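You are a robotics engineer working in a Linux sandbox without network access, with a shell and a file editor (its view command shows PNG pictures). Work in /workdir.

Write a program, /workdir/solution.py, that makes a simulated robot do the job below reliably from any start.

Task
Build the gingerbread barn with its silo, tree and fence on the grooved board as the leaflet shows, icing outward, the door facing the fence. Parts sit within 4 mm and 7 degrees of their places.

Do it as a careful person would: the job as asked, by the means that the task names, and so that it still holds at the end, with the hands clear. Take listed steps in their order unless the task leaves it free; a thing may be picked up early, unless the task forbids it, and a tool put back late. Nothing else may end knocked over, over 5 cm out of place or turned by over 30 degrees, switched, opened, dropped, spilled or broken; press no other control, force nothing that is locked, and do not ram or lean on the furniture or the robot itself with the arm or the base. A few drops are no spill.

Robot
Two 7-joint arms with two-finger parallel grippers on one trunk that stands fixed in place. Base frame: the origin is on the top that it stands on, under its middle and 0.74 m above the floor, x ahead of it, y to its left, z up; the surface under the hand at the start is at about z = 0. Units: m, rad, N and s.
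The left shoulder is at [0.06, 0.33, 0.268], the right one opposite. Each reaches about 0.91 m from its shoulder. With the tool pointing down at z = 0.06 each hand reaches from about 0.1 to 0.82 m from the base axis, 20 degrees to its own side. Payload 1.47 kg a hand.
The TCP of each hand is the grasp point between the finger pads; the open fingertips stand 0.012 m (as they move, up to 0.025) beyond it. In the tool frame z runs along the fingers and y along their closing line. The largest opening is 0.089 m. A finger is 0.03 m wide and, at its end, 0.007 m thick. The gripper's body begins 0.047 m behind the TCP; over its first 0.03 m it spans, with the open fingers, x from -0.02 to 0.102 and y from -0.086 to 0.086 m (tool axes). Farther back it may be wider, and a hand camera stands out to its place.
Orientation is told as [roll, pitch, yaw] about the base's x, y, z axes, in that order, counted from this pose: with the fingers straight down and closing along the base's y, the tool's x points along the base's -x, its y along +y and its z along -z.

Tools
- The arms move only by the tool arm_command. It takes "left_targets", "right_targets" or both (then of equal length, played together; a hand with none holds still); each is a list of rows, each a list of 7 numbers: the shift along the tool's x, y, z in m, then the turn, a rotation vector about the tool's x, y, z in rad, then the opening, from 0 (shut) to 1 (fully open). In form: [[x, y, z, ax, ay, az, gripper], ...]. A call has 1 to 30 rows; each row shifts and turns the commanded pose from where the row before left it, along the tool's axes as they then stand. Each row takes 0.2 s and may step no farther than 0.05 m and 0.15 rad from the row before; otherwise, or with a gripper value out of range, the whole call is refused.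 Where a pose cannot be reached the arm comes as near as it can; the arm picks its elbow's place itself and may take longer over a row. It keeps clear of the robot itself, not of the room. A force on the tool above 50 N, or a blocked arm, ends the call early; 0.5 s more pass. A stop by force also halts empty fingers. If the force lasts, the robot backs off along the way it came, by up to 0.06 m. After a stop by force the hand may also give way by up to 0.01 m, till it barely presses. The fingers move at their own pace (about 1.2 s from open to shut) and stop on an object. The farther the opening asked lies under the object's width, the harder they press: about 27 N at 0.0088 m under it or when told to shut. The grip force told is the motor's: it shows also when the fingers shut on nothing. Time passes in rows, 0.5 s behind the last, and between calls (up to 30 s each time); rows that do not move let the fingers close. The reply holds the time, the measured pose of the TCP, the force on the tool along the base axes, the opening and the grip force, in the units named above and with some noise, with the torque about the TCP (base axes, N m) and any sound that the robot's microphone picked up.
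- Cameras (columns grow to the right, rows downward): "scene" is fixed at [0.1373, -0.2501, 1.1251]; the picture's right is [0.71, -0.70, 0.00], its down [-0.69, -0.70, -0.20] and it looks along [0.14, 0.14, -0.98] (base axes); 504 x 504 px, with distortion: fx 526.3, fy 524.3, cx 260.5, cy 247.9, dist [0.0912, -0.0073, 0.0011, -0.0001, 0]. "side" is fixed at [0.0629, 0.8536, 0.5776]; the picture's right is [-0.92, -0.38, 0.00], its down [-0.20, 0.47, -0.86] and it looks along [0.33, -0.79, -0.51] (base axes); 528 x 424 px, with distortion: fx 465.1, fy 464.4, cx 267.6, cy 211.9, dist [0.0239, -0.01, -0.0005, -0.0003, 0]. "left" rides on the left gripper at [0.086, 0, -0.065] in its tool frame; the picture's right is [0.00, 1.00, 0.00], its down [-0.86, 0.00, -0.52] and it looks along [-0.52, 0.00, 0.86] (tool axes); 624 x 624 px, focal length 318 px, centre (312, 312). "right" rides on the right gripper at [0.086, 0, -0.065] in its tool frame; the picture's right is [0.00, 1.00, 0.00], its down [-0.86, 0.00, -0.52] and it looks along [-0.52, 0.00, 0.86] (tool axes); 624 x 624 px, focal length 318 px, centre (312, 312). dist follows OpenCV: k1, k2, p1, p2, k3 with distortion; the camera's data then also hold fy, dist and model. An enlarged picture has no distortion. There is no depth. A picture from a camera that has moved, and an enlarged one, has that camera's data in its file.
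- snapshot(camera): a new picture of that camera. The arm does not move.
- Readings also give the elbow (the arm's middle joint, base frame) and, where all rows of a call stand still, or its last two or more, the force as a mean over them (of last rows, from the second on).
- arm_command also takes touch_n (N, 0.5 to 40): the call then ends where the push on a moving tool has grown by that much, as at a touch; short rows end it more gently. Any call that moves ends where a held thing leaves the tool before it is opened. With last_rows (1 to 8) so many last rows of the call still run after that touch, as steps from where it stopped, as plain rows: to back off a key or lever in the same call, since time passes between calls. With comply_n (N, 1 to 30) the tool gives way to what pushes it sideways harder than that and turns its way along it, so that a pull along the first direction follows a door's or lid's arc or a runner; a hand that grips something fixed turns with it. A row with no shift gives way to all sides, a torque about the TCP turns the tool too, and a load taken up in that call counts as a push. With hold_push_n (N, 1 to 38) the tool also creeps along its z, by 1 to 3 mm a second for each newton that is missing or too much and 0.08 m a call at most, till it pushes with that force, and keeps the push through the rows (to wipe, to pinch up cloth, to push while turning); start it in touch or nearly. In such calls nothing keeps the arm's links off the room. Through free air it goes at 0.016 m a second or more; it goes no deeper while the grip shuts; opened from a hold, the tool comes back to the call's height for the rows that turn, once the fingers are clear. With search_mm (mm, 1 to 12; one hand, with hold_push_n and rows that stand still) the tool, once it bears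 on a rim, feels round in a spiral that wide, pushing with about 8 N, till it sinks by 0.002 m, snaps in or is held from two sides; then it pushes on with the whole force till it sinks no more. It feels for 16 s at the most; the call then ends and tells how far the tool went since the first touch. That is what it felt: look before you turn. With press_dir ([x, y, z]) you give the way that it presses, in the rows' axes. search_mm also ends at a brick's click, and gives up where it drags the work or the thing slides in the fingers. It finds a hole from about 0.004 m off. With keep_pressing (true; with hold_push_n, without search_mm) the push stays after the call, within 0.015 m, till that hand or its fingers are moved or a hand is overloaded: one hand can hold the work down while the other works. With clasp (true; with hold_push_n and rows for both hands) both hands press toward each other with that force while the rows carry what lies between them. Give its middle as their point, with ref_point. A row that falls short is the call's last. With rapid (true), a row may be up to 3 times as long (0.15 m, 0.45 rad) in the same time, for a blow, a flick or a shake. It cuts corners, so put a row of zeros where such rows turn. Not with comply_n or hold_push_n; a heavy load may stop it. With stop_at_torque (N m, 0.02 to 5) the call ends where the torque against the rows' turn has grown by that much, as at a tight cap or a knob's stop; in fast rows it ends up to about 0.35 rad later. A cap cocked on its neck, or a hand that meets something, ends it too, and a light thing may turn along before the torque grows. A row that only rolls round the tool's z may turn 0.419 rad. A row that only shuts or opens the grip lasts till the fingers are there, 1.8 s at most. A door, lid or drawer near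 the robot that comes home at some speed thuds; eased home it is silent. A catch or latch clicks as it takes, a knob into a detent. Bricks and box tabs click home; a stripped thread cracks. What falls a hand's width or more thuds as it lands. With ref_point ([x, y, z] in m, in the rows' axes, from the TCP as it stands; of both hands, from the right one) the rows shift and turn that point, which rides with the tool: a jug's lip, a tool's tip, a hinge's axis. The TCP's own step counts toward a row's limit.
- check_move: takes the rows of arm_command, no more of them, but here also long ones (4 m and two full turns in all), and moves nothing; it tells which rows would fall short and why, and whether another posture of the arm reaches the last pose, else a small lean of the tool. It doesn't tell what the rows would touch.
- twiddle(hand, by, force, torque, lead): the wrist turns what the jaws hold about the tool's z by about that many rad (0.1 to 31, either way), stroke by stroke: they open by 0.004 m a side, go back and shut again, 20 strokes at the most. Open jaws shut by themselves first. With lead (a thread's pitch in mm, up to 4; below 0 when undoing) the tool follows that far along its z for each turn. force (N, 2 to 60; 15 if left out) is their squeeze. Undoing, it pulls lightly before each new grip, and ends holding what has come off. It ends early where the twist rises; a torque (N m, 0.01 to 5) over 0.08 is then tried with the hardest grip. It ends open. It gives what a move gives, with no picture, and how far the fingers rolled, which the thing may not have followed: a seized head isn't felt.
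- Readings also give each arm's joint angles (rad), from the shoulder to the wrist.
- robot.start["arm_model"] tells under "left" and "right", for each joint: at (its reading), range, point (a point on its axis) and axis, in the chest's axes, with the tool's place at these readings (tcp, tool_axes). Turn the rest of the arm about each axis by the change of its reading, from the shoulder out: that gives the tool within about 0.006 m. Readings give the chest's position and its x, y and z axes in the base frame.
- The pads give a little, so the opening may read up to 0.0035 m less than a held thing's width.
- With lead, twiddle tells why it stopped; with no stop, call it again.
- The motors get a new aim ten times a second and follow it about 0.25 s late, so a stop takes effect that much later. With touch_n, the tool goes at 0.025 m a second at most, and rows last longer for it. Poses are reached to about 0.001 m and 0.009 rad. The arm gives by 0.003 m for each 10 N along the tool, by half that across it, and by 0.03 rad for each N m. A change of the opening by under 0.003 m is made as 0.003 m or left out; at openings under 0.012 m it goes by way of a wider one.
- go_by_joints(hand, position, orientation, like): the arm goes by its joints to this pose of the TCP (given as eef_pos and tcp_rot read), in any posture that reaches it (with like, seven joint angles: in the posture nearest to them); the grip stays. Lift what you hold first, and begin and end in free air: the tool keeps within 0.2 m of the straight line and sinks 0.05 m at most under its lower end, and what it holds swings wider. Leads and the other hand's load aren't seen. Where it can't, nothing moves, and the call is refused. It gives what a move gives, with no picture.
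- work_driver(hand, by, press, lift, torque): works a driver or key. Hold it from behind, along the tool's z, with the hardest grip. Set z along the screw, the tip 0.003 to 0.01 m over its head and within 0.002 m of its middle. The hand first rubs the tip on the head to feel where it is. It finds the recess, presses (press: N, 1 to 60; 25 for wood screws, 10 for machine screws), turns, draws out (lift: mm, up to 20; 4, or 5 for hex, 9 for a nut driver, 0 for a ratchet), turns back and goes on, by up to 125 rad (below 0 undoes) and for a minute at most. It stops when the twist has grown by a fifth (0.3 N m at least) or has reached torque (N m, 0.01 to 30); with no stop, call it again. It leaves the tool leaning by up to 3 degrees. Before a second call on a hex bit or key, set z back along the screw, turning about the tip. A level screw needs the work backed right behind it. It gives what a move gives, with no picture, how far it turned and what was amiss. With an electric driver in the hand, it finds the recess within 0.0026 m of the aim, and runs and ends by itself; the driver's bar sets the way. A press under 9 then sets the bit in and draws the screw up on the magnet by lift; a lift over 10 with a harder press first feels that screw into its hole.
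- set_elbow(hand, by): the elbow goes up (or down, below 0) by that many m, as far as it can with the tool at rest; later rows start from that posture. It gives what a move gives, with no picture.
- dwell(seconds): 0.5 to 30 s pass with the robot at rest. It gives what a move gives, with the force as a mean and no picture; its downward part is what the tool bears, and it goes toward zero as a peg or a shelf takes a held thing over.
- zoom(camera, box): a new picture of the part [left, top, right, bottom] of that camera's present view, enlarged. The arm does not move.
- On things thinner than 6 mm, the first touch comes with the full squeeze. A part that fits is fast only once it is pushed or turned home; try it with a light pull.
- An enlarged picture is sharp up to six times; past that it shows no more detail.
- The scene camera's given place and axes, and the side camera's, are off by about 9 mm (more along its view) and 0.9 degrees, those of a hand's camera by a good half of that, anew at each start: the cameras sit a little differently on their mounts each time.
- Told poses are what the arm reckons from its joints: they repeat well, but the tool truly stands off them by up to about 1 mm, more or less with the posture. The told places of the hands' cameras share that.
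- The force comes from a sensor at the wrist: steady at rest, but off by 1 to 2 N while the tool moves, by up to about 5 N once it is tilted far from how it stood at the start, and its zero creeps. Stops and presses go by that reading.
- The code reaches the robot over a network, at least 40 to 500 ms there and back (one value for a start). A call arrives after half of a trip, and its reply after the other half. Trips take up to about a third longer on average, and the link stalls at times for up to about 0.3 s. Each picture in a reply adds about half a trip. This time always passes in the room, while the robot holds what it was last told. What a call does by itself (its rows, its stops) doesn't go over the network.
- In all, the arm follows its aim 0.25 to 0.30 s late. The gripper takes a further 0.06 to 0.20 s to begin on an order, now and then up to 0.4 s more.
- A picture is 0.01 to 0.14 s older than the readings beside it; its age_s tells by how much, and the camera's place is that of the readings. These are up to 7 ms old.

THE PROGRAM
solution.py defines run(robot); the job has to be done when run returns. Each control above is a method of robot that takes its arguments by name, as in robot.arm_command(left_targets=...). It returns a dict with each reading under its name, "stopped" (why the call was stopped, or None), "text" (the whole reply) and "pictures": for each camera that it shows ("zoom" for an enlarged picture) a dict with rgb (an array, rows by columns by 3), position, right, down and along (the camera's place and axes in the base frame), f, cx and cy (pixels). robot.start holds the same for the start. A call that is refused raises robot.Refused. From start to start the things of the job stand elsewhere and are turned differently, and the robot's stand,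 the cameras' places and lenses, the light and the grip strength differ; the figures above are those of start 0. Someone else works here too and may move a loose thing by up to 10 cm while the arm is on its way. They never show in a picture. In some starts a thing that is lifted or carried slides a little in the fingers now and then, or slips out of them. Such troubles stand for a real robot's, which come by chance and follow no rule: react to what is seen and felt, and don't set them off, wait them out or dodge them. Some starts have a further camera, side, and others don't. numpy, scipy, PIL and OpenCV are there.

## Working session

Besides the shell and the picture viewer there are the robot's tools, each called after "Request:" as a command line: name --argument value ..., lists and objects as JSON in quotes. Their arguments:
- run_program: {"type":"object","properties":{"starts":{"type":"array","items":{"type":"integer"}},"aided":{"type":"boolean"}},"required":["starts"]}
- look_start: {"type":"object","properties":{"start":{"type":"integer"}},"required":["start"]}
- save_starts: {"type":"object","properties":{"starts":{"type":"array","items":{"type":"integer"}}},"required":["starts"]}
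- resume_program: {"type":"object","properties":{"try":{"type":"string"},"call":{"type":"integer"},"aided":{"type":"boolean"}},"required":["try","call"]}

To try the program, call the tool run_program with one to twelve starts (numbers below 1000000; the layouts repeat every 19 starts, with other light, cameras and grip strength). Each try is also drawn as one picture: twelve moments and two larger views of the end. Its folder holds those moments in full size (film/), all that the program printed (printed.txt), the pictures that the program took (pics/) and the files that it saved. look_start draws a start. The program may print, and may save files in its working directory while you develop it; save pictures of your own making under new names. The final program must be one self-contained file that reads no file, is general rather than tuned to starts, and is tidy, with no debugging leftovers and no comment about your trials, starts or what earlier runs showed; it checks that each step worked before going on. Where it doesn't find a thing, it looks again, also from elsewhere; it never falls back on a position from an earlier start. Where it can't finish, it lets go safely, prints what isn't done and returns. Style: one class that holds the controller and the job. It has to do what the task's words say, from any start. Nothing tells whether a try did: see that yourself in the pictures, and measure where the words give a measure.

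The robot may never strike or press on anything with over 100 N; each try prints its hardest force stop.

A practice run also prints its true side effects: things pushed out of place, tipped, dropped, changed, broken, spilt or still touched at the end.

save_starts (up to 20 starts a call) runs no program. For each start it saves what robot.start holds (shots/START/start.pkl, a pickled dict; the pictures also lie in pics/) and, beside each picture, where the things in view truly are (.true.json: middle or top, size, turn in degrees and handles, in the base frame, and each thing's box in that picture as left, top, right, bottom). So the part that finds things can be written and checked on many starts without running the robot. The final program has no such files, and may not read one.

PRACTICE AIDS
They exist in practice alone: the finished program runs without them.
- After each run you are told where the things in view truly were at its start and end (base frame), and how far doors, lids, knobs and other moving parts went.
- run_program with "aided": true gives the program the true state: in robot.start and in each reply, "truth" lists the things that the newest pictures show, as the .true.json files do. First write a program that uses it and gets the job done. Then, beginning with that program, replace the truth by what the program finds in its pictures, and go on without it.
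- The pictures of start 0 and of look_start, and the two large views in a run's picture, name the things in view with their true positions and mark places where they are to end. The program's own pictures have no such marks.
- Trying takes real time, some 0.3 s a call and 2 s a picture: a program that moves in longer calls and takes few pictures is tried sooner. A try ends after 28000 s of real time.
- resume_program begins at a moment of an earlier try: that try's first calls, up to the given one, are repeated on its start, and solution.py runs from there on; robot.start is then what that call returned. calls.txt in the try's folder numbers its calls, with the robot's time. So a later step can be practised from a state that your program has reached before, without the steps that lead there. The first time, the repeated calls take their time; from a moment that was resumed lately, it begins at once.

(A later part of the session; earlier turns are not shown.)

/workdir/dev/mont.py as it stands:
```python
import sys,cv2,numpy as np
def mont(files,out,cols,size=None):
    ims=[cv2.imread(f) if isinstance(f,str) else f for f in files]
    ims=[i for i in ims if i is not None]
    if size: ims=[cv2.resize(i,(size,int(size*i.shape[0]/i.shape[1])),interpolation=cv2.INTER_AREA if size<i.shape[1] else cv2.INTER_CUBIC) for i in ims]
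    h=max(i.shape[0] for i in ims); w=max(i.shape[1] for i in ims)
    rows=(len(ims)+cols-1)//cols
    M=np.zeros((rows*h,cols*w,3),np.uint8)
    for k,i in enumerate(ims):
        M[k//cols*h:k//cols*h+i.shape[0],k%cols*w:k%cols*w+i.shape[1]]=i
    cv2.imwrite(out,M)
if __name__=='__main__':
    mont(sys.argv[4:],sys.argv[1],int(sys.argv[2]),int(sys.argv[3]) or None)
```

```bash
cd /workdir && cat dev/main.py
```

```text
"""Builds the gingerbread barn with its silo, tree and fence on the grooved board."""
from types import SimpleNamespace

import cv2
import numpy as np
from numpy.linalg import inv, norm
from scipy.spatial.transform import Rotation

MM = 0.001
DEG = np.pi / 180
UP = np.array([0.0, 0.0, 1.0])
HANDS = ("left", "right")
TOOL_DOWN = np.diag([-1.0, 1.0, -1.0, 1.0])
FULL_OPENING = 0.0889
CLEAR_HEIGHT = 0.145

# The kit, in mm. Places are in the board's frame: x to the right, y to the back.
FLOOR = 8
BARN = (-38, 24)
GABLE_OFFSET, WALL_OFFSET = 47.25, 41.75
SILO_PLACE, TREE_PLACE, FENCE_PLACE = (74.1, 46), (76.3, -40.2), (-38, -72.3)
PEAK, PITCH = 98, 40 * DEG
RACK_FLOOR, RACK_SLOTS = 6, (-52, 0, 52)


def unit(vectors):
    return vectors / np.maximum(norm(vectors, axis=-1, keepdims=True), 1e-12)


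def ramp(value, zero, one):
    return np.clip((value - zero) / (one - zero), 0, 1)


def wrap(angle):
    return (angle + np.pi) % (2 * np.pi) - np.pi


def frame(place=(0, 0, 0), turn=(0, 0, 0)):
    """A 4 x 4 pose from a place and a rotation vector."""
    pose = np.eye(4)
    pose[:3, :3] = cv2.Rodrigues(np.array(turn, float))[0]
    pose[:3, 3] = place
    return pose


def spot(x=0, y=0, z=0, yaw=0, pitch=0):
    """A pose from a place in mm, a turn about z and then one about the new y."""
    return frame(np.array([x, y, z]) * MM, yaw * UP) @ frame(turn=(0, pitch, 0))


def turn_of(pose):
    return Rotation.from_matrix(pose[:3, :3]).as_rotvec()


def apply(pose, points):
    return np.asarray(points) @ pose[:3, :3].T + pose[:3, 3]


def heading(pose):
    return np.arctan2(-pose[0, 1], pose[1, 1])


def circle(radius, z, middle=(0, 0), corners=24):
    angles = np.arange(corners) * 2 * np.pi / corners
    return np.c_[middle[0] + radius * np.cos(angles), middle[1] + radius * np.sin(angles), np.full(corners, z)]


def block(x0, x1, y0, y1, z0, z1):
    return [[(x0, y0, z), (x1, y0, z), (x1, y1, z), (x0, y1, z)] for z in (z0, z1)]


def biscuit(outline):
    return [[(x, y, z) for x, z in outline] for y in (-3.5, 3.5)]


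def turned(profile):
    return [(circle(*low), circle(*high)) for low, high in zip(profile, profile[1:])]


def kerb(middle, inner, outer):
    (x, y), (a, b), (c, d) = middle, inner, outer
    return [block(x + x0, x + x1, y + y0, y + y1, FLOOR, 20)
            for x0, x1, y0, y1 in ((-c, c, b, d), (-c, c, -d, -b), (-c, -a, -b, b), (a, c, -b, b))]


def make_shape(solids, paints, bevel=0.0, spacing=2.0):
    """A union of convex solids, each given by its two end faces in mm, with points along its edges."""
    paints = [paints] * len(solids) if isinstance(paints, str) else paints
    planes, samples, corners = [], [], []
    for ends, paint in zip(solids, paints):
        low, high = np.array(ends, float) * MM
        count = len(low)
        cap = np.cross(low[1] - low[0], low[2] - low[1])
        normals = unit(np.vstack([np.cross(np.roll(low, -1, 0) - low, high - low), cap, cap]))
        anchors = np.vstack([low, low[0], high[0]])
        normals *= np.sign(((anchors - (low + high).mean(0) / 2) * normals).sum(1))[:, None]
        planes.append(np.c_[normals, -(normals * anchors).sum(1)])
        corners += [low, high]
        for i in range(count):
            j = (i + 1) % count
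            for a, b, face, side in ((low[i], low[j], count, i), (high[i], high[j], count + 1, i),
                                     (low[j], high[j], i, j)):
                steps = max(1, int(norm(b - a) / (spacing * MM)))
                samples += [(a + (k + 0.5) / steps * (b - a), unit(b - a), normals[face], normals[side], paint)
                            for k in range(steps)]
    shape = SimpleNamespace(planes=np.vstack(planes), starts=np.cumsum([0] + [len(p) for p in planes[:-1]]),
                            corners=np.vstack(corners), bevel=bevel * MM, paint=paints[0])
    points, along, first, second, paint = (np.array(column) for column in zip(*samples))
    exposed = np.minimum(gap(shape, points + 5e-4 * first - 2e-4 * second),
                         gap(shape, points + 5e-4 * second - 2e-4 * first)) > -1e-5
    keep = exposed | ((first * second).sum(1) > 0.7)
    shape.points, shape.along, shape.paints = points[keep], along[keep], paint[keep]
    shape.first, shape.second = first[keep], second[keep]
    shape.middle = (shape.corners.min(0) + shape.corners.max(0)) / 2
    shape.radius = norm(shape.corners - shape.middle, axis=1).max()
    return shape


def gap(shape, points):
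    """How far each point lies outside the shape; below zero inside."""
    depths = points @ shape.planes[:, :3].T + shape.planes[:, 3]
    return np.maximum.reduceat(depths, shape.starts, axis=1).min(1)


def blocked(shape, points, eye, slack=3e-4):
    """Whether the shape cuts the line from each point to the eye."""
    near = points @ shape.planes[:, :3].T + shape.planes[:, 3] + slack
    fall = near - (shape.planes[:, :3] @ eye + shape.planes[:, 3] + slack)
    fall[np.abs(fall) < 1e-12] = 1e-12
    cut = near / fall
    enter = np.maximum.reduceat(np.where(fall > 0, cut, 0), shape.starts, axis=1)
    leave = np.minimum.reduceat(np.where(fall < 0, cut, 1), shape.starts, axis=1)
    return (np.maximum(enter, 0) < np.minimum(leave, 1)).any(1)


def fingertip(opening):
    """How far the fingertips stand beyond the TCP at an opening, both in mm."""
    return 24.7 - (opening / 2 - 9) ** 2 / 99


def hand_shape(opening):
    """The gripper with its camera and wrist in the tool frame, at an opening in mm."""
    half, tip = opening / 2, fingertip(opening)
    knuckle = [(half, tip - 39), (half + 13, tip - 39), (54 + 0.38 * opening, -38 - 0.35 * opening), (40, -95)]
    solids = [[block(-23, 23, -51, 51, -47, 0)[0], block(-38, 38, -51, 51, -160, 0)[0]],
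              block(-57, -30, -15, 15, -125, -80), [circle(55, z, corners=8) for z in (-160, -280)]]
    for s in (-1, 1):
        solids += [block(-15.5, 15.5, s * half, s * (half + 7), tip - 40, tip),
                   block(-9, 9, s * (half + 7), s * (half + 13), tip - 40, tip - 8),
                   [[(x, s * y, z) for y, z in knuckle] for x in (-14, 14)]]
    return solids


def kit_shapes():
    """Every kind of thing in the kit. Plates stand on z = 0 with their iced face toward -y."""
    down, out = np.array([np.cos(PITCH), -np.sin(PITCH)]), np.array([np.sin(PITCH), np.cos(PITCH)])
    eave, shoulder = np.array([0, PEAK]) + 71 * down, (45, PEAK - 45 * np.tan(PITCH))
    gable = [biscuit([(-45, 0), (45, 0), shoulder, (0, PEAK), (-45, shoulder[1])])]
    for piece in ([(45, 38.3), (56.2, 42.3), eave, shoulder],
                  [(56.2, 42.3), eave + 7 * out + 5.5 * down, eave + 7 * out, eave]):
        gable += [biscuit([(s * x, z) for x, z in piece]) for s in (-1, 1)]
    tree = [block(-10, 10, -3.5, 3.5, 0, 17.5), biscuit([(-14.2, 55.6), (14.2, 55.6), (0, 77)])]
    tree += [biscuit([(-a, low), (a, low), (b, high), (-b, high)])
             for a, low, b, high in ((27.4, 17.5, 11.5, 37.5), (21.4, 37.5, 6.8, 55.6))]
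    board = [block(-115, 115, -92, 92, 0, FLOOR - 0.6),
             block(BARN[0] - 37.5, BARN[0] + 37.5, BARN[1] - 43, BARN[1] + 43, FLOOR, 20)]
    board += kerb(BARN, (46, 51.5), (49.4, 55)) + kerb(TREE_PLACE, (10.75, 4.25), (14.3, 7.7))
    board += kerb(FENCE_PLACE, (35, 4.25), (38.3, 7.7))
    rims = [(circle(19.5, z, SILO_PLACE), circle(24.3, z, SILO_PLACE)) for z in (FLOOR, 20)]
    board += [[(inner[i - 1], outer[i - 1], outer[i], inner[i]) for inner, outer in rims] for i in range(24)]
    rack = [block(-49.7, 49.7, -68, 68, 0, RACK_FLOOR)]
    rack += [block(-50, 50, y + s * 4.5, y + s * 10.8, RACK_FLOOR, 18) for y in RACK_SLOTS for s in (-1, 1)]
    rest = [block(-18, 18, -40, 40, 0, 5)]
    rest += [block(s * 6.2, s * 18, t * 30, t * 40, 5, 19.2) for s in (-1, 1) for t in (-1, 1)]
    dome = turned([(19.8, 6.8), (20.1, 14), (18.6, 20), (15.5, 25), (10.8, 28.5), (3, 30.2)])
    return {
        "board": make_shape(board, "white"),
        "rack": make_shape(rack, "blue", 0.8),
        "rest": make_shape(rest, "blue", 0.8),
        "gable": make_shape(gable, "biscuit", 0.8),
        "wall": make_shape([block(-42.75, 42.75, -3.5, 3.5, 0, 56.1)], "biscuit", 0.8),
        "fence": make_shape([block(-34, 34, -3.5, 3.5, 0, 38.1)], "biscuit", 0.8),
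        "tree": make_shape(tree, "biscuit", 0.8),
        "roof": make_shape([block(-34.6, 34.6, -59.1, 59.1, 0, 6.7)] + turned([(10, 6.7), (9.6, 19), (6.8, 23.5)]),
                           ["biscuit", "red", "red"], 0.5),
        "stick": make_shape([[circle(6.05, y)[:, [0, 2, 1]] for y in (-55.4, 55.4)]], "white"),
        "silo": make_shape(turned([(19.1, 0), (19.1, 86.3)]), "biscuit"),
        "dome": make_shape(dome + turned([(9, 0), (9, 6.8)]), "red"),
    }


class Trouble(Exception):
    """A step that did not go as meant."""


class BarnBuilder:
    """Drives both arms, keeps a model of the kit up to date from the cameras, and does the job."""

    def __init__(self, robot):
        self.robot = robot
        self.readings = dict(robot.start)
        chest = np.array(robot.start["chest position"])
        self.shoulder = {h: (chest + robot.start["arm_model"][h]["point"][0])[:2] for h in HANDS}
        self.grip = {h: 1.0 for h in HANDS}
        self.load = {h: None for h in HANDS}
        self.nominal_mount = frame((0.086, 0, -0.065), (0, -31.15 * DEG, 0)) @ frame(turn=90 * DEG * UP)
        self.mount = {h: self.nominal_mount for h in HANDS}
        self.table = {h: 0.0 for h in HANDS}
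        self.shapes = kit_shapes()
        self.hand_shapes = {}
        self.things = []
        self.board = None
        self.overviews = []

    # ------------------------------------------------------------------ motion

    def tool(self, hand):
        pose = frame(self.readings[hand + "_eef_pos"])
        pose[:3, :3] = Rotation.from_euler("xyz", self.readings[hand + "_tcp_rot"]).as_matrix()
        return pose @ TOOL_DOWN

    def opening(self, hand):
        return self.readings[hand + "_opening"] / MM

    def hand_model(self, opening):
        """The hand's shape for sight lines, and points on it and on its camera for clearances."""
        key = int(round(opening))
        if key not in self.hand_shapes:
            shape = make_shape(hand_shape(key), "black", spacing=6)
            camera = make_shape([block(75, 108, -14, 14, -102, -66)], "black", spacing=6)
            shape.skin = np.vstack([shape.points, shape.corners, camera.points, camera.corners])
            self.hand_shapes[key] = shape
        return self.hand_shapes[key]

    def rows(self, hand, poses, step=0.04, swing=0.14, start=None):
        """Rows that take the tool from where it stands through the poses."""
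        rows, last = [], self.tool(hand) if start is None else start
        for pose in poses:
            shift, turn = pose[:3, 3] - last[:3, 3], turn_of(inv(last) @ pose)
            count = max(1, int(np.ceil(max(norm(shift) / step, norm(turn) / swing))))
            for k in range(count):
                axes = (last @ frame(turn=turn * k / count))[:3, :3]
                rows.append([*map(float, axes.T @ shift / count), *map(float, turn / count), self.grip[hand]])
            last = pose
        return rows

    def send(self, hand, rows, **options):
        """Plays rows; tells why they were stopped, or None."""
        for first in range(0, len(rows), 30):
            reply = self.robot.arm_command(**{hand + "_targets": rows[first:first + 30]}, **options)
            self.readings.update(reply)
            if reply["stopped"]:
                return reply["stopped"]
        return None

    def still(self, hand, count):
        return [[0.0] * 6 + [self.grip[hand]]] * count

    def move(self, hand, poses, step=0.04, **options):
        """Moves through the poses and comes to rest; raises Trouble unless the last one is reached."""
        stopped = self.send(hand, self.rows(hand, poses, step) + self.still(hand, 2), **options)
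        miss = inv(poses[-1]) @ self.tool(hand)
        if stopped or norm(miss[:3, 3]) > 0.004 or norm(turn_of(miss)) > 0.04:
            raise Trouble(f"the {hand} hand did not arrive ({stopped or 'out of reach'})")

    def set_opening(self, hand, opening):
        self.grip[hand] = float(np.clip(opening * MM / FULL_OPENING, 0, 1))
        self.send(hand, self.still(hand, 1))
        self.send(hand, self.still(hand, 2))

    def azimuth(self, hand, pose):
        x, y = pose[:2, 3] - self.shoulder[hand]
        return np.arctan2(y, x)

    def wrist(self, hand):
        """The tool's heading against the arm's, counted from the wrist's one end stop to the other."""
        rough = np.pi + self.readings[hand + "_joint angles"][6] * (1 if hand == "left" else -1)
        tool = self.tool(hand)
        return rough + wrap(heading(tool) - self.azimuth(hand, tool) - rough)

    def raised(self, pose, cargo=None):
        """The pose lifted clear of the kit: upward, or back along the tool where it leans away from a near base."""
        skin = self.hand_model(20).skin if cargo is None else np.vstack([self.hand_model(20).skin, cargo])
        rise = max(0, CLEAR_HEIGHT - apply(pose, skin)[:, 2].min())
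        outward = min((pose[:2, 3] - base for base in self.shoulder.values()), key=norm)
        leans_away = norm(outward) < 0.24 and pose[:2, 2] @ unit(outward) < -0.15
        return frame(rise * (pose[:3, 2] / pose[2, 2] if leans_away else UP)) @ pose

    def route(self, hand, start, goal, wrist, cargo=None):
        """Poses up, across and down, round the arm's own base and the way that the wrist can turn."""
        ends = [self.raised(pose, cargo) for pose in (start, goal)]
< truncated lines 302-511 >
...def adjust_mount(self, hand, views):
        """Fits the camera's mount and the board's pose to all the pictures together."""
        board = self.board
        first_pose, first_mount, total = frame(-board.pose[2, 3] * UP) @ board.pose, self.mount[hand], np.zeros(12)
        spread = [0.02, 0.02, 0.0003, 1e-4, 1e-4, 0.1] + [0.006] * 3 + [0.012] * 3
        for span in np.geomspace(0.016, 0.001, 14):
            pose, levers, offsets, trusts = first_pose @ frame(total[:3], total[3:6]), [], [], []
            for view in views:
                view.pose = view.tool @ first_mount @ frame(total[6:9], total[9:])
                points, across, offset, trust = self.measure(view, board, pose, span)
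                levers.append(np.c_[self.levers(points, across, pose), -self.levers(points, across, view.pose)])
                offsets.append(offset)
                trusts.append(trust)
            offsets, trusts = np.concatenate(offsets), np.concatenate(trusts)
            total += self.solve(np.vstack(levers), offsets, 0.2 * trusts, span, spread, total)
        agreement = np.mean((trusts > 0.3) & (np.abs(offsets) < 6e-4))
        self.note("calibrated", hand, len(views), agreement, total)
        if agreement < 0.5:
            raise Trouble(f"the {hand} camera's pictures of the board do not agree")
        self.mount[hand], self.table[hand] = first_mount @ frame(total[6:9], total[9:]), total[2]
        self.shift(board, first_pose @ frame(total[:3], total[3:6]))

    def note(self, *words):
        pass

    # ------------------------------------------------------------------ the kit

    def add(self, name, kind, pose, base=None):
        thing = SimpleNamespace(name=name, kind=kind, shape=self.shapes[kind], pose=pose, base=base,
                                held=None, seat=None)
        self.things.append(thing)
        return thing

    def shift(self, thing, pose):
        """Gives a thing a new pose; what stands on it goes along."""
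        for other in self.things:
            if other.base is thing and other.pose is not None:
                other.pose = pose @ inv(thing.pose) @ other.pose
        thing.pose = pose

    def corners(self, thing):
        return apply(thing.pose, thing.shape.corners)

    def refine(self, views, thing, reach=0.006, lean=0.002):
        """Fits a thing that stands on something level; keeps the pose if the outline agrees."""
        pose, support = self.fit(views, thing, thing.pose, [0.01, 0.01, 0.0003, lean, lean, 0.1], reach)
        self.note("refine", thing.name, support, (pose[:3, 3] - thing.pose[:3, 3]), turn_of(pose @ inv(thing.pose)))
        if support > 0.6:
            self.shift(thing, pose)
        return support > 0.6

    def grasps(self, kind):
        """Ways to hold a kind of part: the tool in the part's frame, width, opening to come in with, and cost."""
        all_round = range(0, 360, 30)
        tips, width, spare, yaws, leans = {
            "gable": (62, 7, 15, (0, 180), (20,)),
            "wall": (32, 7, 15, (0, 180), (20,)),
            "tree": (42, 7, 15, (0, 180), (20,)),
            "fence": (17, 68, 14, (90, 270), (12, 25)),
            "roof": (8.7, 20, 16, all_round, (15, 28)),
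            "stick": (-4, 12, 14, (0, 180), ()),
            "silo": (54, 38, 16, all_round, (15, 30)),
            "dome": (7.8, 40, 16, all_round, (15, 28)),
        }[kind]
        return [SimpleNamespace(width=width, opening=width + spare, cost=abs(lean) / 15,
                                pose=spot(z=tips + 0.1 * abs(lean), yaw=yaw * DEG, pitch=lean * DEG)
                                @ spot(-9.5 * np.sign(lean), z=fingertip(width)) @ TOOL_DOWN)
                for yaw in yaws for lean in (0, *leans, *np.negative(leans))]

    def seats(self, part):
        """Where the part may go, in the board's frame: pose, way out, and depth of the guided stretch."""
        def seat(pose, depth, turns=(0,), out=UP):
            return [SimpleNamespace(pose=pose @ spot(yaw=turn * DEG), depth=depth * MM, out=out) for turn in turns]

        def built(kind):
            return [inv(self.board.pose) @ t.pose for t in self.things if t.kind == kind and t.seat and t is not part]

        x, y = BARN
        if part.kind == "gable":
            side = 1 if part.name == "window gable" else -1
            return seat(spot(x, y + side * (GABLE_OFFSET + 0.1), FLOOR, (1 + side) * 90 * DEG), 12)
        if part.kind == "fence":
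            return seat(spot(*FENCE_PLACE, FLOOR), 12, (0, 180))
        if part.kind == "tree":
            return seat(spot(*TREE_PLACE, FLOOR), 12, (0, 180))
        if part.kind == "silo":
            return seat(spot(*SILO_PLACE, FLOOR), 12, range(0, 360, 30))
        if part.kind == "dome":
            top = apply(built("silo")[0], (0, 0, 0.086)) / MM
            return seat(spot(top[0], top[1], FLOOR + 86 - 6.8), 7, range(0, 360, 30))
        gables = built("gable")
        ridge = np.mean([apply(pose, (0, 0, 0.06)) for pose in gables], axis=0) / MM
        if part.kind == "stick":
            return seat(spot(ridge[0], y, FLOOR + PEAK + 6.2), 8, (0, 180))
        free = [s for s in (-1, 1) if all(s * (pose[0, 3] - x * MM) < 0 for pose in built(part.kind))]
        if part.kind == "wall":
            return [s for side in free for s in seat(spot(x + side * WALL_OFFSET, ridge[1], FLOOR, side * 90 * DEG), 62)]
        slopes = [spot(ridge[0], y, FLOOR + PEAK, (1 - side) * 90 * DEG, PITCH) @ spot(35.6) for side in free]
        return [s for pose in slopes for s in seat(pose, 8, (0, 180), pose[:3, 2])]

    # ------------------------------------------------------------------ planning

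    def clearance(self, tool, opening, part):
        """The least room between the hand at this pose and the table or any known thing but the part."""
        hand = self.hand_model(opening)
        skin = apply(tool, hand.skin)
        least = skin[:, 2].min()
        for thing in self.things:
            if thing is not part and thing.pose is not None:
                local = apply(inv(thing.pose), skin)
                near = norm(local - thing.shape.middle, axis=1) < thing.shape.radius + 0.03
                if near.any():
                    edges = apply(inv(tool) @ thing.pose, thing.shape.points[::3])
                    least = min(least, gap(thing.shape, local[near]).min(), gap(hand, edges).min())
        return least

    def strain(self, hand, tool):
        """A rough cost for how awkward a pose is for an arm."""
        wrist_place = apply(tool, (0, 0, -0.247))[:2]
        radius = norm(wrist_place - self.shoulder[hand])
        other = norm(wrist_place - self.shoulder[HANDS[1 - HANDS.index(hand)]])
        turn = abs(wrap(heading(tool) - self.azimuth(hand, tool)))
        return (3 * ramp(radius, 0.26, 0.2) + 3 * ramp(radius, 0.55, 0.8) + 2 * ramp(other, 0.24, 0.14)
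                + 1.5 * ramp(turn, 0.6, 0) + 100 * (not 0.19 < radius < 0.82))

    def hover(self, goal, seat):
        return frame(self.board.pose[:3, :3] @ seat.out * (seat.depth + 0.016)) @ goal

    def plan(self, part):
        """Chooses the hand, grasp and seat with the most room that the arm can get to."""
        options, cramped = [], {}
        seats = self.seats(part)
        for grasp in self.grasps(part.kind):
            take = part.pose @ grasp.pose
            room = self.clearance(take, grasp.opening, part)
            for seat in seats if room > 0.001 else []:
                put = self.board.pose @ seat.pose @ grasp.pose
                key = tuple(np.round(put, 3).ravel())
                if key not in cramped:
                    cramped[key] = self.clearance(put, grasp.width + 8, part)
                if cramped[key] < (-0.004 if part.kind == "stick" else 0.0):
                    continue
                cost = grasp.cost + 3 * ramp(room, 0.012, 0) + 3 * ramp(cramped[key], 0.012, 0)
                for hand in HANDS:
                    wrists = [(heading(p) - self.azimuth(hand, p)) % (2 * np.pi) for p in (take, put)]
                    effort = self.strain(hand, take) + self.strain(hand, put) + 0.15 * abs(wrists[1] - wrists[0])
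                    options.append(SimpleNamespace(cost=cost + effort, hand=hand, grasp=grasp, seat=seat,
                                                   take=take, put=put, room=(room, cramped[key])))
        options = sorted((o for o in options if o.cost < 50), key=lambda o: o.cost)
        for hand in dict.fromkeys(o.hand for o in options):
            self.make_room(hand)
            for tried, option in enumerate([o for o in options if o.hand == hand][:12]):
                there, wrist = self.route(hand, self.tool(hand), option.take, self.wrist(hand))
                cargo = apply(inv(option.grasp.pose), part.shape.corners)
                onward, _ = self.route(hand, option.take, self.hover(option.put, option.seat), wrist, cargo)
                if self.can_reach(hand, there + onward + [option.put]):
                    self.note("plan", part.name, hand, tried, option.cost, option.room)
                    return option
        raise Trouble(f"no hand can take the {part.name} to its place")

    # ------------------------------------------------------------------ handling

    def pick(self, hand, part, grasp):
        """Looks at the part from just above it, grips it and makes sure that it is held."""
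        self.grip[hand] = grasp.opening * MM / FULL_OPENING
        take = part.pose @ grasp.pose
        back = fingertip(grasp.opening) + 45 - apply(inv(grasp.pose), part.shape.corners)[:, 2].min() / MM
        self.travel(hand, take @ spot(z=-back))
        if not self.refine([self.look(hand, self.corners(part))], part):
            raise Trouble(f"the {part.name} is not where it was")
        take = part.pose @ grasp.pose
        self.move(hand, [take @ spot(z=35 - back)])
        self.move(hand, [take], 0.005, touch_n=6)
        held = inv(self.tool(hand)) @ part.pose
        self.set_opening(hand, 0)
        self.note("gripped", part.name, self.opening(hand), self.readings[hand + "_grasp_force"],
                  self.readings[hand + "_contact_force"])
        if not -4.5 < self.opening(hand) - grasp.width < 2.5:
            raise Trouble(f"the fingers missed the {part.name}")
        part.held, part.base, part.seat, part.pose = held, None, None, None
        self.load[hand] = part
        self.move(hand, [frame(0.02 * UP) @ self.tool(hand)], 0.01)

    def look_at_load(self, hand):
        """Measures how the part lies in the fingers."""
        part = self.load[hand]
        tool = self.tool(hand)
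        view = self.look(hand, apply(tool, self.cargo(hand)), 0.008)
        pose, support = self.fit([view], part, view.tool @ part.held, [0.002, 0.0007, 0.002, 0.01, 0.04, 0.01], 0.003,
                                 view.tool @ spot(z=12))
        held = inv(view.tool) @ pose
        self.note("in hand", part.name, support, held[:3, 3] - part.held[:3, 3], turn_of(held @ inv(part.held)))
        part.pose = view.tool @ part.held

    def look_at_board(self, hand):
        if not self.refine([self.look(hand, self.corners(self.board))], self.board, 0.004):
            raise Trouble("the board is not where it was")

    def place(self, hand, seat):
        """Lines the held part up over its seat and lowers it till it bears on the bottom."""
        part = self.load[hand]

        def goal():
            return self.board.pose @ seat.pose @ inv(part.held)

        def level_goal(height, aside=(0, 0)):
            """The tool as it is turned now, with the part's foot that high over the seat."""
            pose = self.tool(hand)
            foot = apply(self.board.pose @ seat.pose, (*aside, 0))
            pose[:3, 3] += foot + height * out - (pose @ part.held)[:3, 3]
            return pose

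        out = self.board.pose[:3, :3] @ seat.out
        self.travel(hand, self.hover(goal(), seat))
        self.look_at_load(hand)
        for aside in np.array([(0, 0), (0, 0), (0, 1), (0, -1), (1.3, 0), (-1.3, 0)]) * MM:
            self.look_at_board(hand)
            if abs(turn_of(goal() @ inv(self.tool(hand)))[2]) > 0.003:
                self.move(hand, [self.hover(goal(), seat) @ frame(turn=(0.03, 0, 0)), self.hover(goal(), seat)])
            self.move(hand, [level_goal(seat.depth + 0.008, aside)])
            self.note("above", (self.tool(hand)[:3, 3] - level_goal(seat.depth + 0.008, aside)[:3, 3]), turn_of(goal() @ inv(self.tool(hand))))
            stops = [(seat.depth + 0.002, 0.002), (seat.depth - 0.004, 0.0006), (0.016, 0.003), (-0.004, 0.001)]
            rows, last = [], self.tool(hand)
            for height, step in stops if seat.depth > 0.03 else stops[:2] + stops[3:]:
                rows += self.rows(hand, [level_goal(height, aside)], step, start=last)
                last = level_goal(height, aside)
            stopped = self.send(hand, rows, touch_n=2.5)
            height = (self.tool(hand)[:3, 3] - level_goal(0)[:3, 3]) @ out
            self.note("lowered", part.name, bool(stopped), height, self.readings[hand + "_contact_force"],
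                      self.readings[hand + "_moment"], self.tool(hand)[:3, 3] - level_goal(0)[:3, 3])
            if height < 0.0035:
                part.pose, part.base, part.seat = self.board.pose @ seat.pose, self.board, seat
                return
            self.move(hand, [level_goal(seat.depth + 0.016)])
        raise Trouble(f"the {part.name} does not go in")

    def release(self, hand, grasp, seat):
        out = self.board.pose[:3, :3] @ seat.out
        self.set_opening(hand, grasp.width + 8)
        self.load[hand] = None
        self.move(hand, [frame(out * 0.07) @ self.tool(hand)], 0.015)

    def inspect(self, hand, part):
        """Measures a part in its seat; gives how far it is off, in m and rad."""
        view = self.look(hand, np.vstack([self.corners(part), apply(part.pose, [(0, 0, -0.02)])]), 0.02)
        self.refine([view], self.board, 0.002)
        pose, support = self.fit([view], part, part.pose, [0.001, 0.001, 0.0005, 0.02, 0.02, 0.02], 0.004)
        error = inv(self.board.pose @ part.seat.pose) @ pose
        self.note("inspect", part.name, support, error[:3, 3], turn_of(error))
        if support > 0.5:
            part.pose = pose

    def install(self, part):
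        option = self.plan(part)
        self.pick(option.hand, part, option.grasp)
        self.place(option.hand, option.seat)
        self.release(option.hand, option.grasp, option.seat)
        self.inspect(option.hand, part)

    def build(self):
        self.survey()
        for hand in HANDS:
            self.calibrate(hand)
        for name in ("window gable", "door gable", "wall", "roof", "stick", "silo", "dome", "fence", "tree"):
            for part in [t for t in self.things if t.name == name]:
                self.install(part)
        for hand in HANDS:
            self.park(hand)


def run(robot):
    BarnBuilder(robot).build()
```

```bash
cd /workdir && cat dev/debug.py dev/mk.sh dev/replay.py dev/show.py; ls runs; ls runs/013_start0 | head -50
```

```text
import pickle, time, traceback
np.set_printoptions(precision=2, suppress=True, linewidth=200)
KINDS = {"grooved cake board": "board", "door gable": "gable", "window gable": "gable", "gingerbread wall": "wall", "gingerbread roof": "roof",
         "peppermint stick": "stick", "gingerbread silo": "silo", "candy dome": "dome", "gingerbread tree": "tree", "gingerbread fence": "fence", "biscuit rest": "rack", "candy rest": "rest"}


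class Spy:
    def __init__(self, robot):
        self.r = robot; self.start = robot.start; self.Refused = robot.Refused; self.n = 0; self.truth = {}; self.seen = []; self.last = None
    def __getattr__(self, name):
        def call(**kw):
            self.n += 1
            r = getattr(self.r, name)(**kw)
            if r.get("pictures"): self.last = list(r["pictures"].values())[0]; self.seen = r.get("truth") or []
            extra = [l for l in r["text"].split("\n") if not l.startswith(("left_", "right_", "chest", "t:")) and "allow a turn" not in l and "every row" not in l and "times; it has" not in l and l.strip() and "as much as was asked" not in l]
            if extra and name not in ("snapshot", "zoom") and not (name == "check_move" and QUIET): print(f"   [{self.n} {name}]", " | ".join(extra)[:170])
            return r
        return call
QUIET = False


class Debug(BarnBuilder):
    def note(self, *words):
        def f(w):
            if isinstance(w, (float, np.floating)): return f"{w:.4g}"
            if isinstance(w, np.ndarray): return str(w * 1000)
            if isinstance(w, tuple): return str(np.array(w) * 1000)
            return str(w)
        print(f"[{self.robot.n} t={self.readings['t']}]", *map(f, words))
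    def look(self, hand, *a, **k):
        v = super().look(hand, *a, **k)
        state = [(t.name, t.kind, t.pose, t.held, bool(t.seat)) for t in self.things]
        pickle.dump(dict(pic={k: x for k, x in self.robot.last.items() if k != "rgb"}, pose=v.pose, tool=v.tool, hand=hand, opening=self.opening(hand), things=state, truth=self.robot.seen,
                         load=[i for i, t in enumerate(self.things) if t is self.load[hand]], n=self.robot.n), open(f"view{self.robot.n:04d}.pkl", "wb"))
        p = self.load[hand]
        if p is not None and self.robot.seen:
            mine = apply(v.tool @ p.held, p.shape.middle)
            c = [t for t in self.robot.seen if KINDS.get(t["name"]) == p.kind]
            if c:
                t = min(c, key=lambda t: norm(t["centre"] - mine))
                print("      truth-in-hand", (t["centre"] - mine) @ v.tool[:3, :3] * 1000, "yaw", round(wrap(t["yaw"] * DEG - heading(v.tool @ p.held)) / DEG, 1), "tilt", t["tilt"], "open", round(self.opening(hand), 1))
        return v


class Aided(Debug):
    def survey(self):
        truth = {(t["name"], tuple(t["centre"])): t for t in self.robot.start["truth"]}
        for h in HANDS: self.park(h)
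        for cam in ("scene", "side"):
            for t in self.robot.snapshot(camera=cam)["truth"]: truth[(t["name"], tuple(t["centre"]))] = t
        for t in truth.values():
            kind = KINDS.get(t["name"])
            if not kind: continue
            x, y, z = np.array(t["centre"]) / MM
            z = 20 if kind == "stick" else t["foot_top_z"][0] / MM
            yaw = t["yaw"] + (90 if kind == "rest" else 0)
            self.add(t["name"] if kind == "gable" else kind, kind, spot(x, y, z, yaw * DEG))
        self.board = [t for t in self.things if t.kind == "board"][0]
        print(sorted(t.name for t in self.things))


def run(robot, cls=None):
    spy = Spy(robot)
    try:
        (cls or MODE)(spy).build()
    except Exception:
        traceback.print_exc(file=__import__("sys").stdout)
    print("cpu", time.process_time())


class Resumed(Aided):
    """Goes on from a state that an earlier run saved at the start of an install."""
    def __init__(self, robot):
        state = pickle.load(open(RESUME, "rb"))
        now = robot.start; robot.start = state.pop("start")
        super().__init__(robot)
        self.__dict__.update(state); self.readings.update(now)
    def survey(self): pass
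    def calibrate(self, hand): pass


def _install(self, part, inner=BarnBuilder.install):
    if part.seat: return
    state = {k: v for k, v in self.__dict__.items() if k not in ("robot", "hand_shapes")}
    state["start"] = self.robot.start
    pickle.dump(state, open(f"state{self.robot.n:04d}_{part.name.replace(' ', '_')}.pkl", "wb"))
    inner(self, part)
Debug.install = _install
#!/bin/bash
# mk.sh MODE [extra file]
cd /workdir; cat dev/main.py dev/debug.py $2 > solution.py; echo "MODE = $1" >> solution.py; python3 -m py_compile solution.py
"""Offline replay of the views of a run."""
import sys,glob,json,pickle,numpy as np,cv2
sys.path.insert(0,'/workdir/dev')
from main import *
np.set_printoptions(precision=2,suppress=True,linewidth=200)
class Fake:
    def __init__(s,start=0): s.start=pickle.load(open(f'/workdir/shots/{start}/start.pkl','rb'))
def builder(start=0): return BarnBuilder(Fake(start))
def index(run):
    out={}
    for f in sorted(glob.glob(f'{run}/pics/*.json')):
        if 'true' in f: continue
        j=json.load(open(f)); out.setdefault((tuple(j['position']),tuple(j['along']),round(j['f'],1),round(j['cx'],1),j.get('age_s')),f[:-5]+'.png')
    return out
_idx={}
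def load(b,run,n):
    d=pickle.load(open(f'{run}/view{n:04d}.pkl','rb'))
    if run not in _idx: _idx[run]=index(run)
    p=d['pic']; f=_idx[run][(tuple(p['position']),tuple(p['along']),round(p['f'],1),round(p['cx'],1),p.get('age_s'))]
    p=dict(p); p['rgb']=cv2.imread(f)[:,:,::-1].copy()
    v=b.make_view(p,d['pose']); v.hand,v.tool=d['hand'],d['tool']
    if d['hand']: v.fingers=b.hand_model(d['opening'])
    b.things=[]
    for name,kind,pose,held,seat in d['things']:
        t=b.add(name,kind,pose); t.held=held
        if kind=='board': b.board=t
    v.d=d; v.file=f; v.raw=p['rgb']
    return v
def views(run): return [int(f[-8:-4]) for f in sorted(glob.glob(f'{run}/view*.pkl'))]
def draw(b,v,thing,pose,im=None,reach=0.002,up=2):
    if im is None: im=cv2.resize(v.raw[:,:,::-1],None,fx=up,fy=up,interpolation=cv2.INTER_CUBIC)
    pts,ac,off,tr=b.measure(v,thing,pose,reach)
    for p,q,t in zip(b.project(v,pts),b.project(v,pts+ac*off[:,None]),tr):
        cv2.circle(im,tuple(((p+0.5)*up-0.5).round().astype(int).tolist()),1,(0,255,0),-1)
        if t>0.3: cv2.circle(im,tuple(((q+0.5)*up-0.5).round().astype(int).tolist()),1,(255,0,255),-1)
    return im
import sys; sys.path.insert(0,'/workdir/dev')
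from replay import *
from mont import mont
run=sys.argv[1]; b=builder(); ims=[]
overlay='-n' not in sys.argv
for n in [int(a) for a in sys.argv[2:] if a!='-n']:
    v=load(b,run,n); im=cv2.resize(v.raw[:,:,::-1],None,fx=1.25,fy=1.25,interpolation=cv2.INTER_CUBIC)
    for t in b.things:
        P=t.pose
        if any(b.things[i] is t for i in (v.d['load'] or [])): P=v.tool@t.held
        if P is not None and overlay: draw(b,v,t,P,im,up=1.25)
    cv2.putText(im,str(n),(5,25),0,0.8,(255,255,0),2); ims.append(im)
mont(ims,'/tmp/m.png',2 if len(ims)<=4 else 3,None if len(ims)<=4 else 560)
002_start1
003_start0
004_start0
005_start0
006_start0
007_start0
008_start0
009_start0
010_start0
011_start0
012_start0
013_start0
calls.txt
film
film.png
pics
printed.txt
solution.py
state0043_window_gable.pkl
state0062_door_gable.pkl
state0083_wall.pkl
state0102_wall.pkl
state0121_roof.pkl
state0141_roof.pkl
view0007.pkl
view0010.pkl
view0013.pkl
view0016.pkl
view0019.pkl
view0022.pkl
view0027.pkl
view0030.pkl
view0033.pkl
view0036.pkl
view0040.pkl
view0043.pkl
view0046.pkl
view0054.pkl
view0055.pkl
view0062.pkl
view0068.pkl
view0075.pkl
view0076.pkl
view0083.pkl
view0086.pkl
view0093.pkl
view0094.pkl
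view0102.pkl
view0105.pkl
view0112.pkl
view0113.pkl
view0121.pkl
view0126.pkl
view0133.pkl
view0134.pkl
view0141.pkl
view0145.pkl
```

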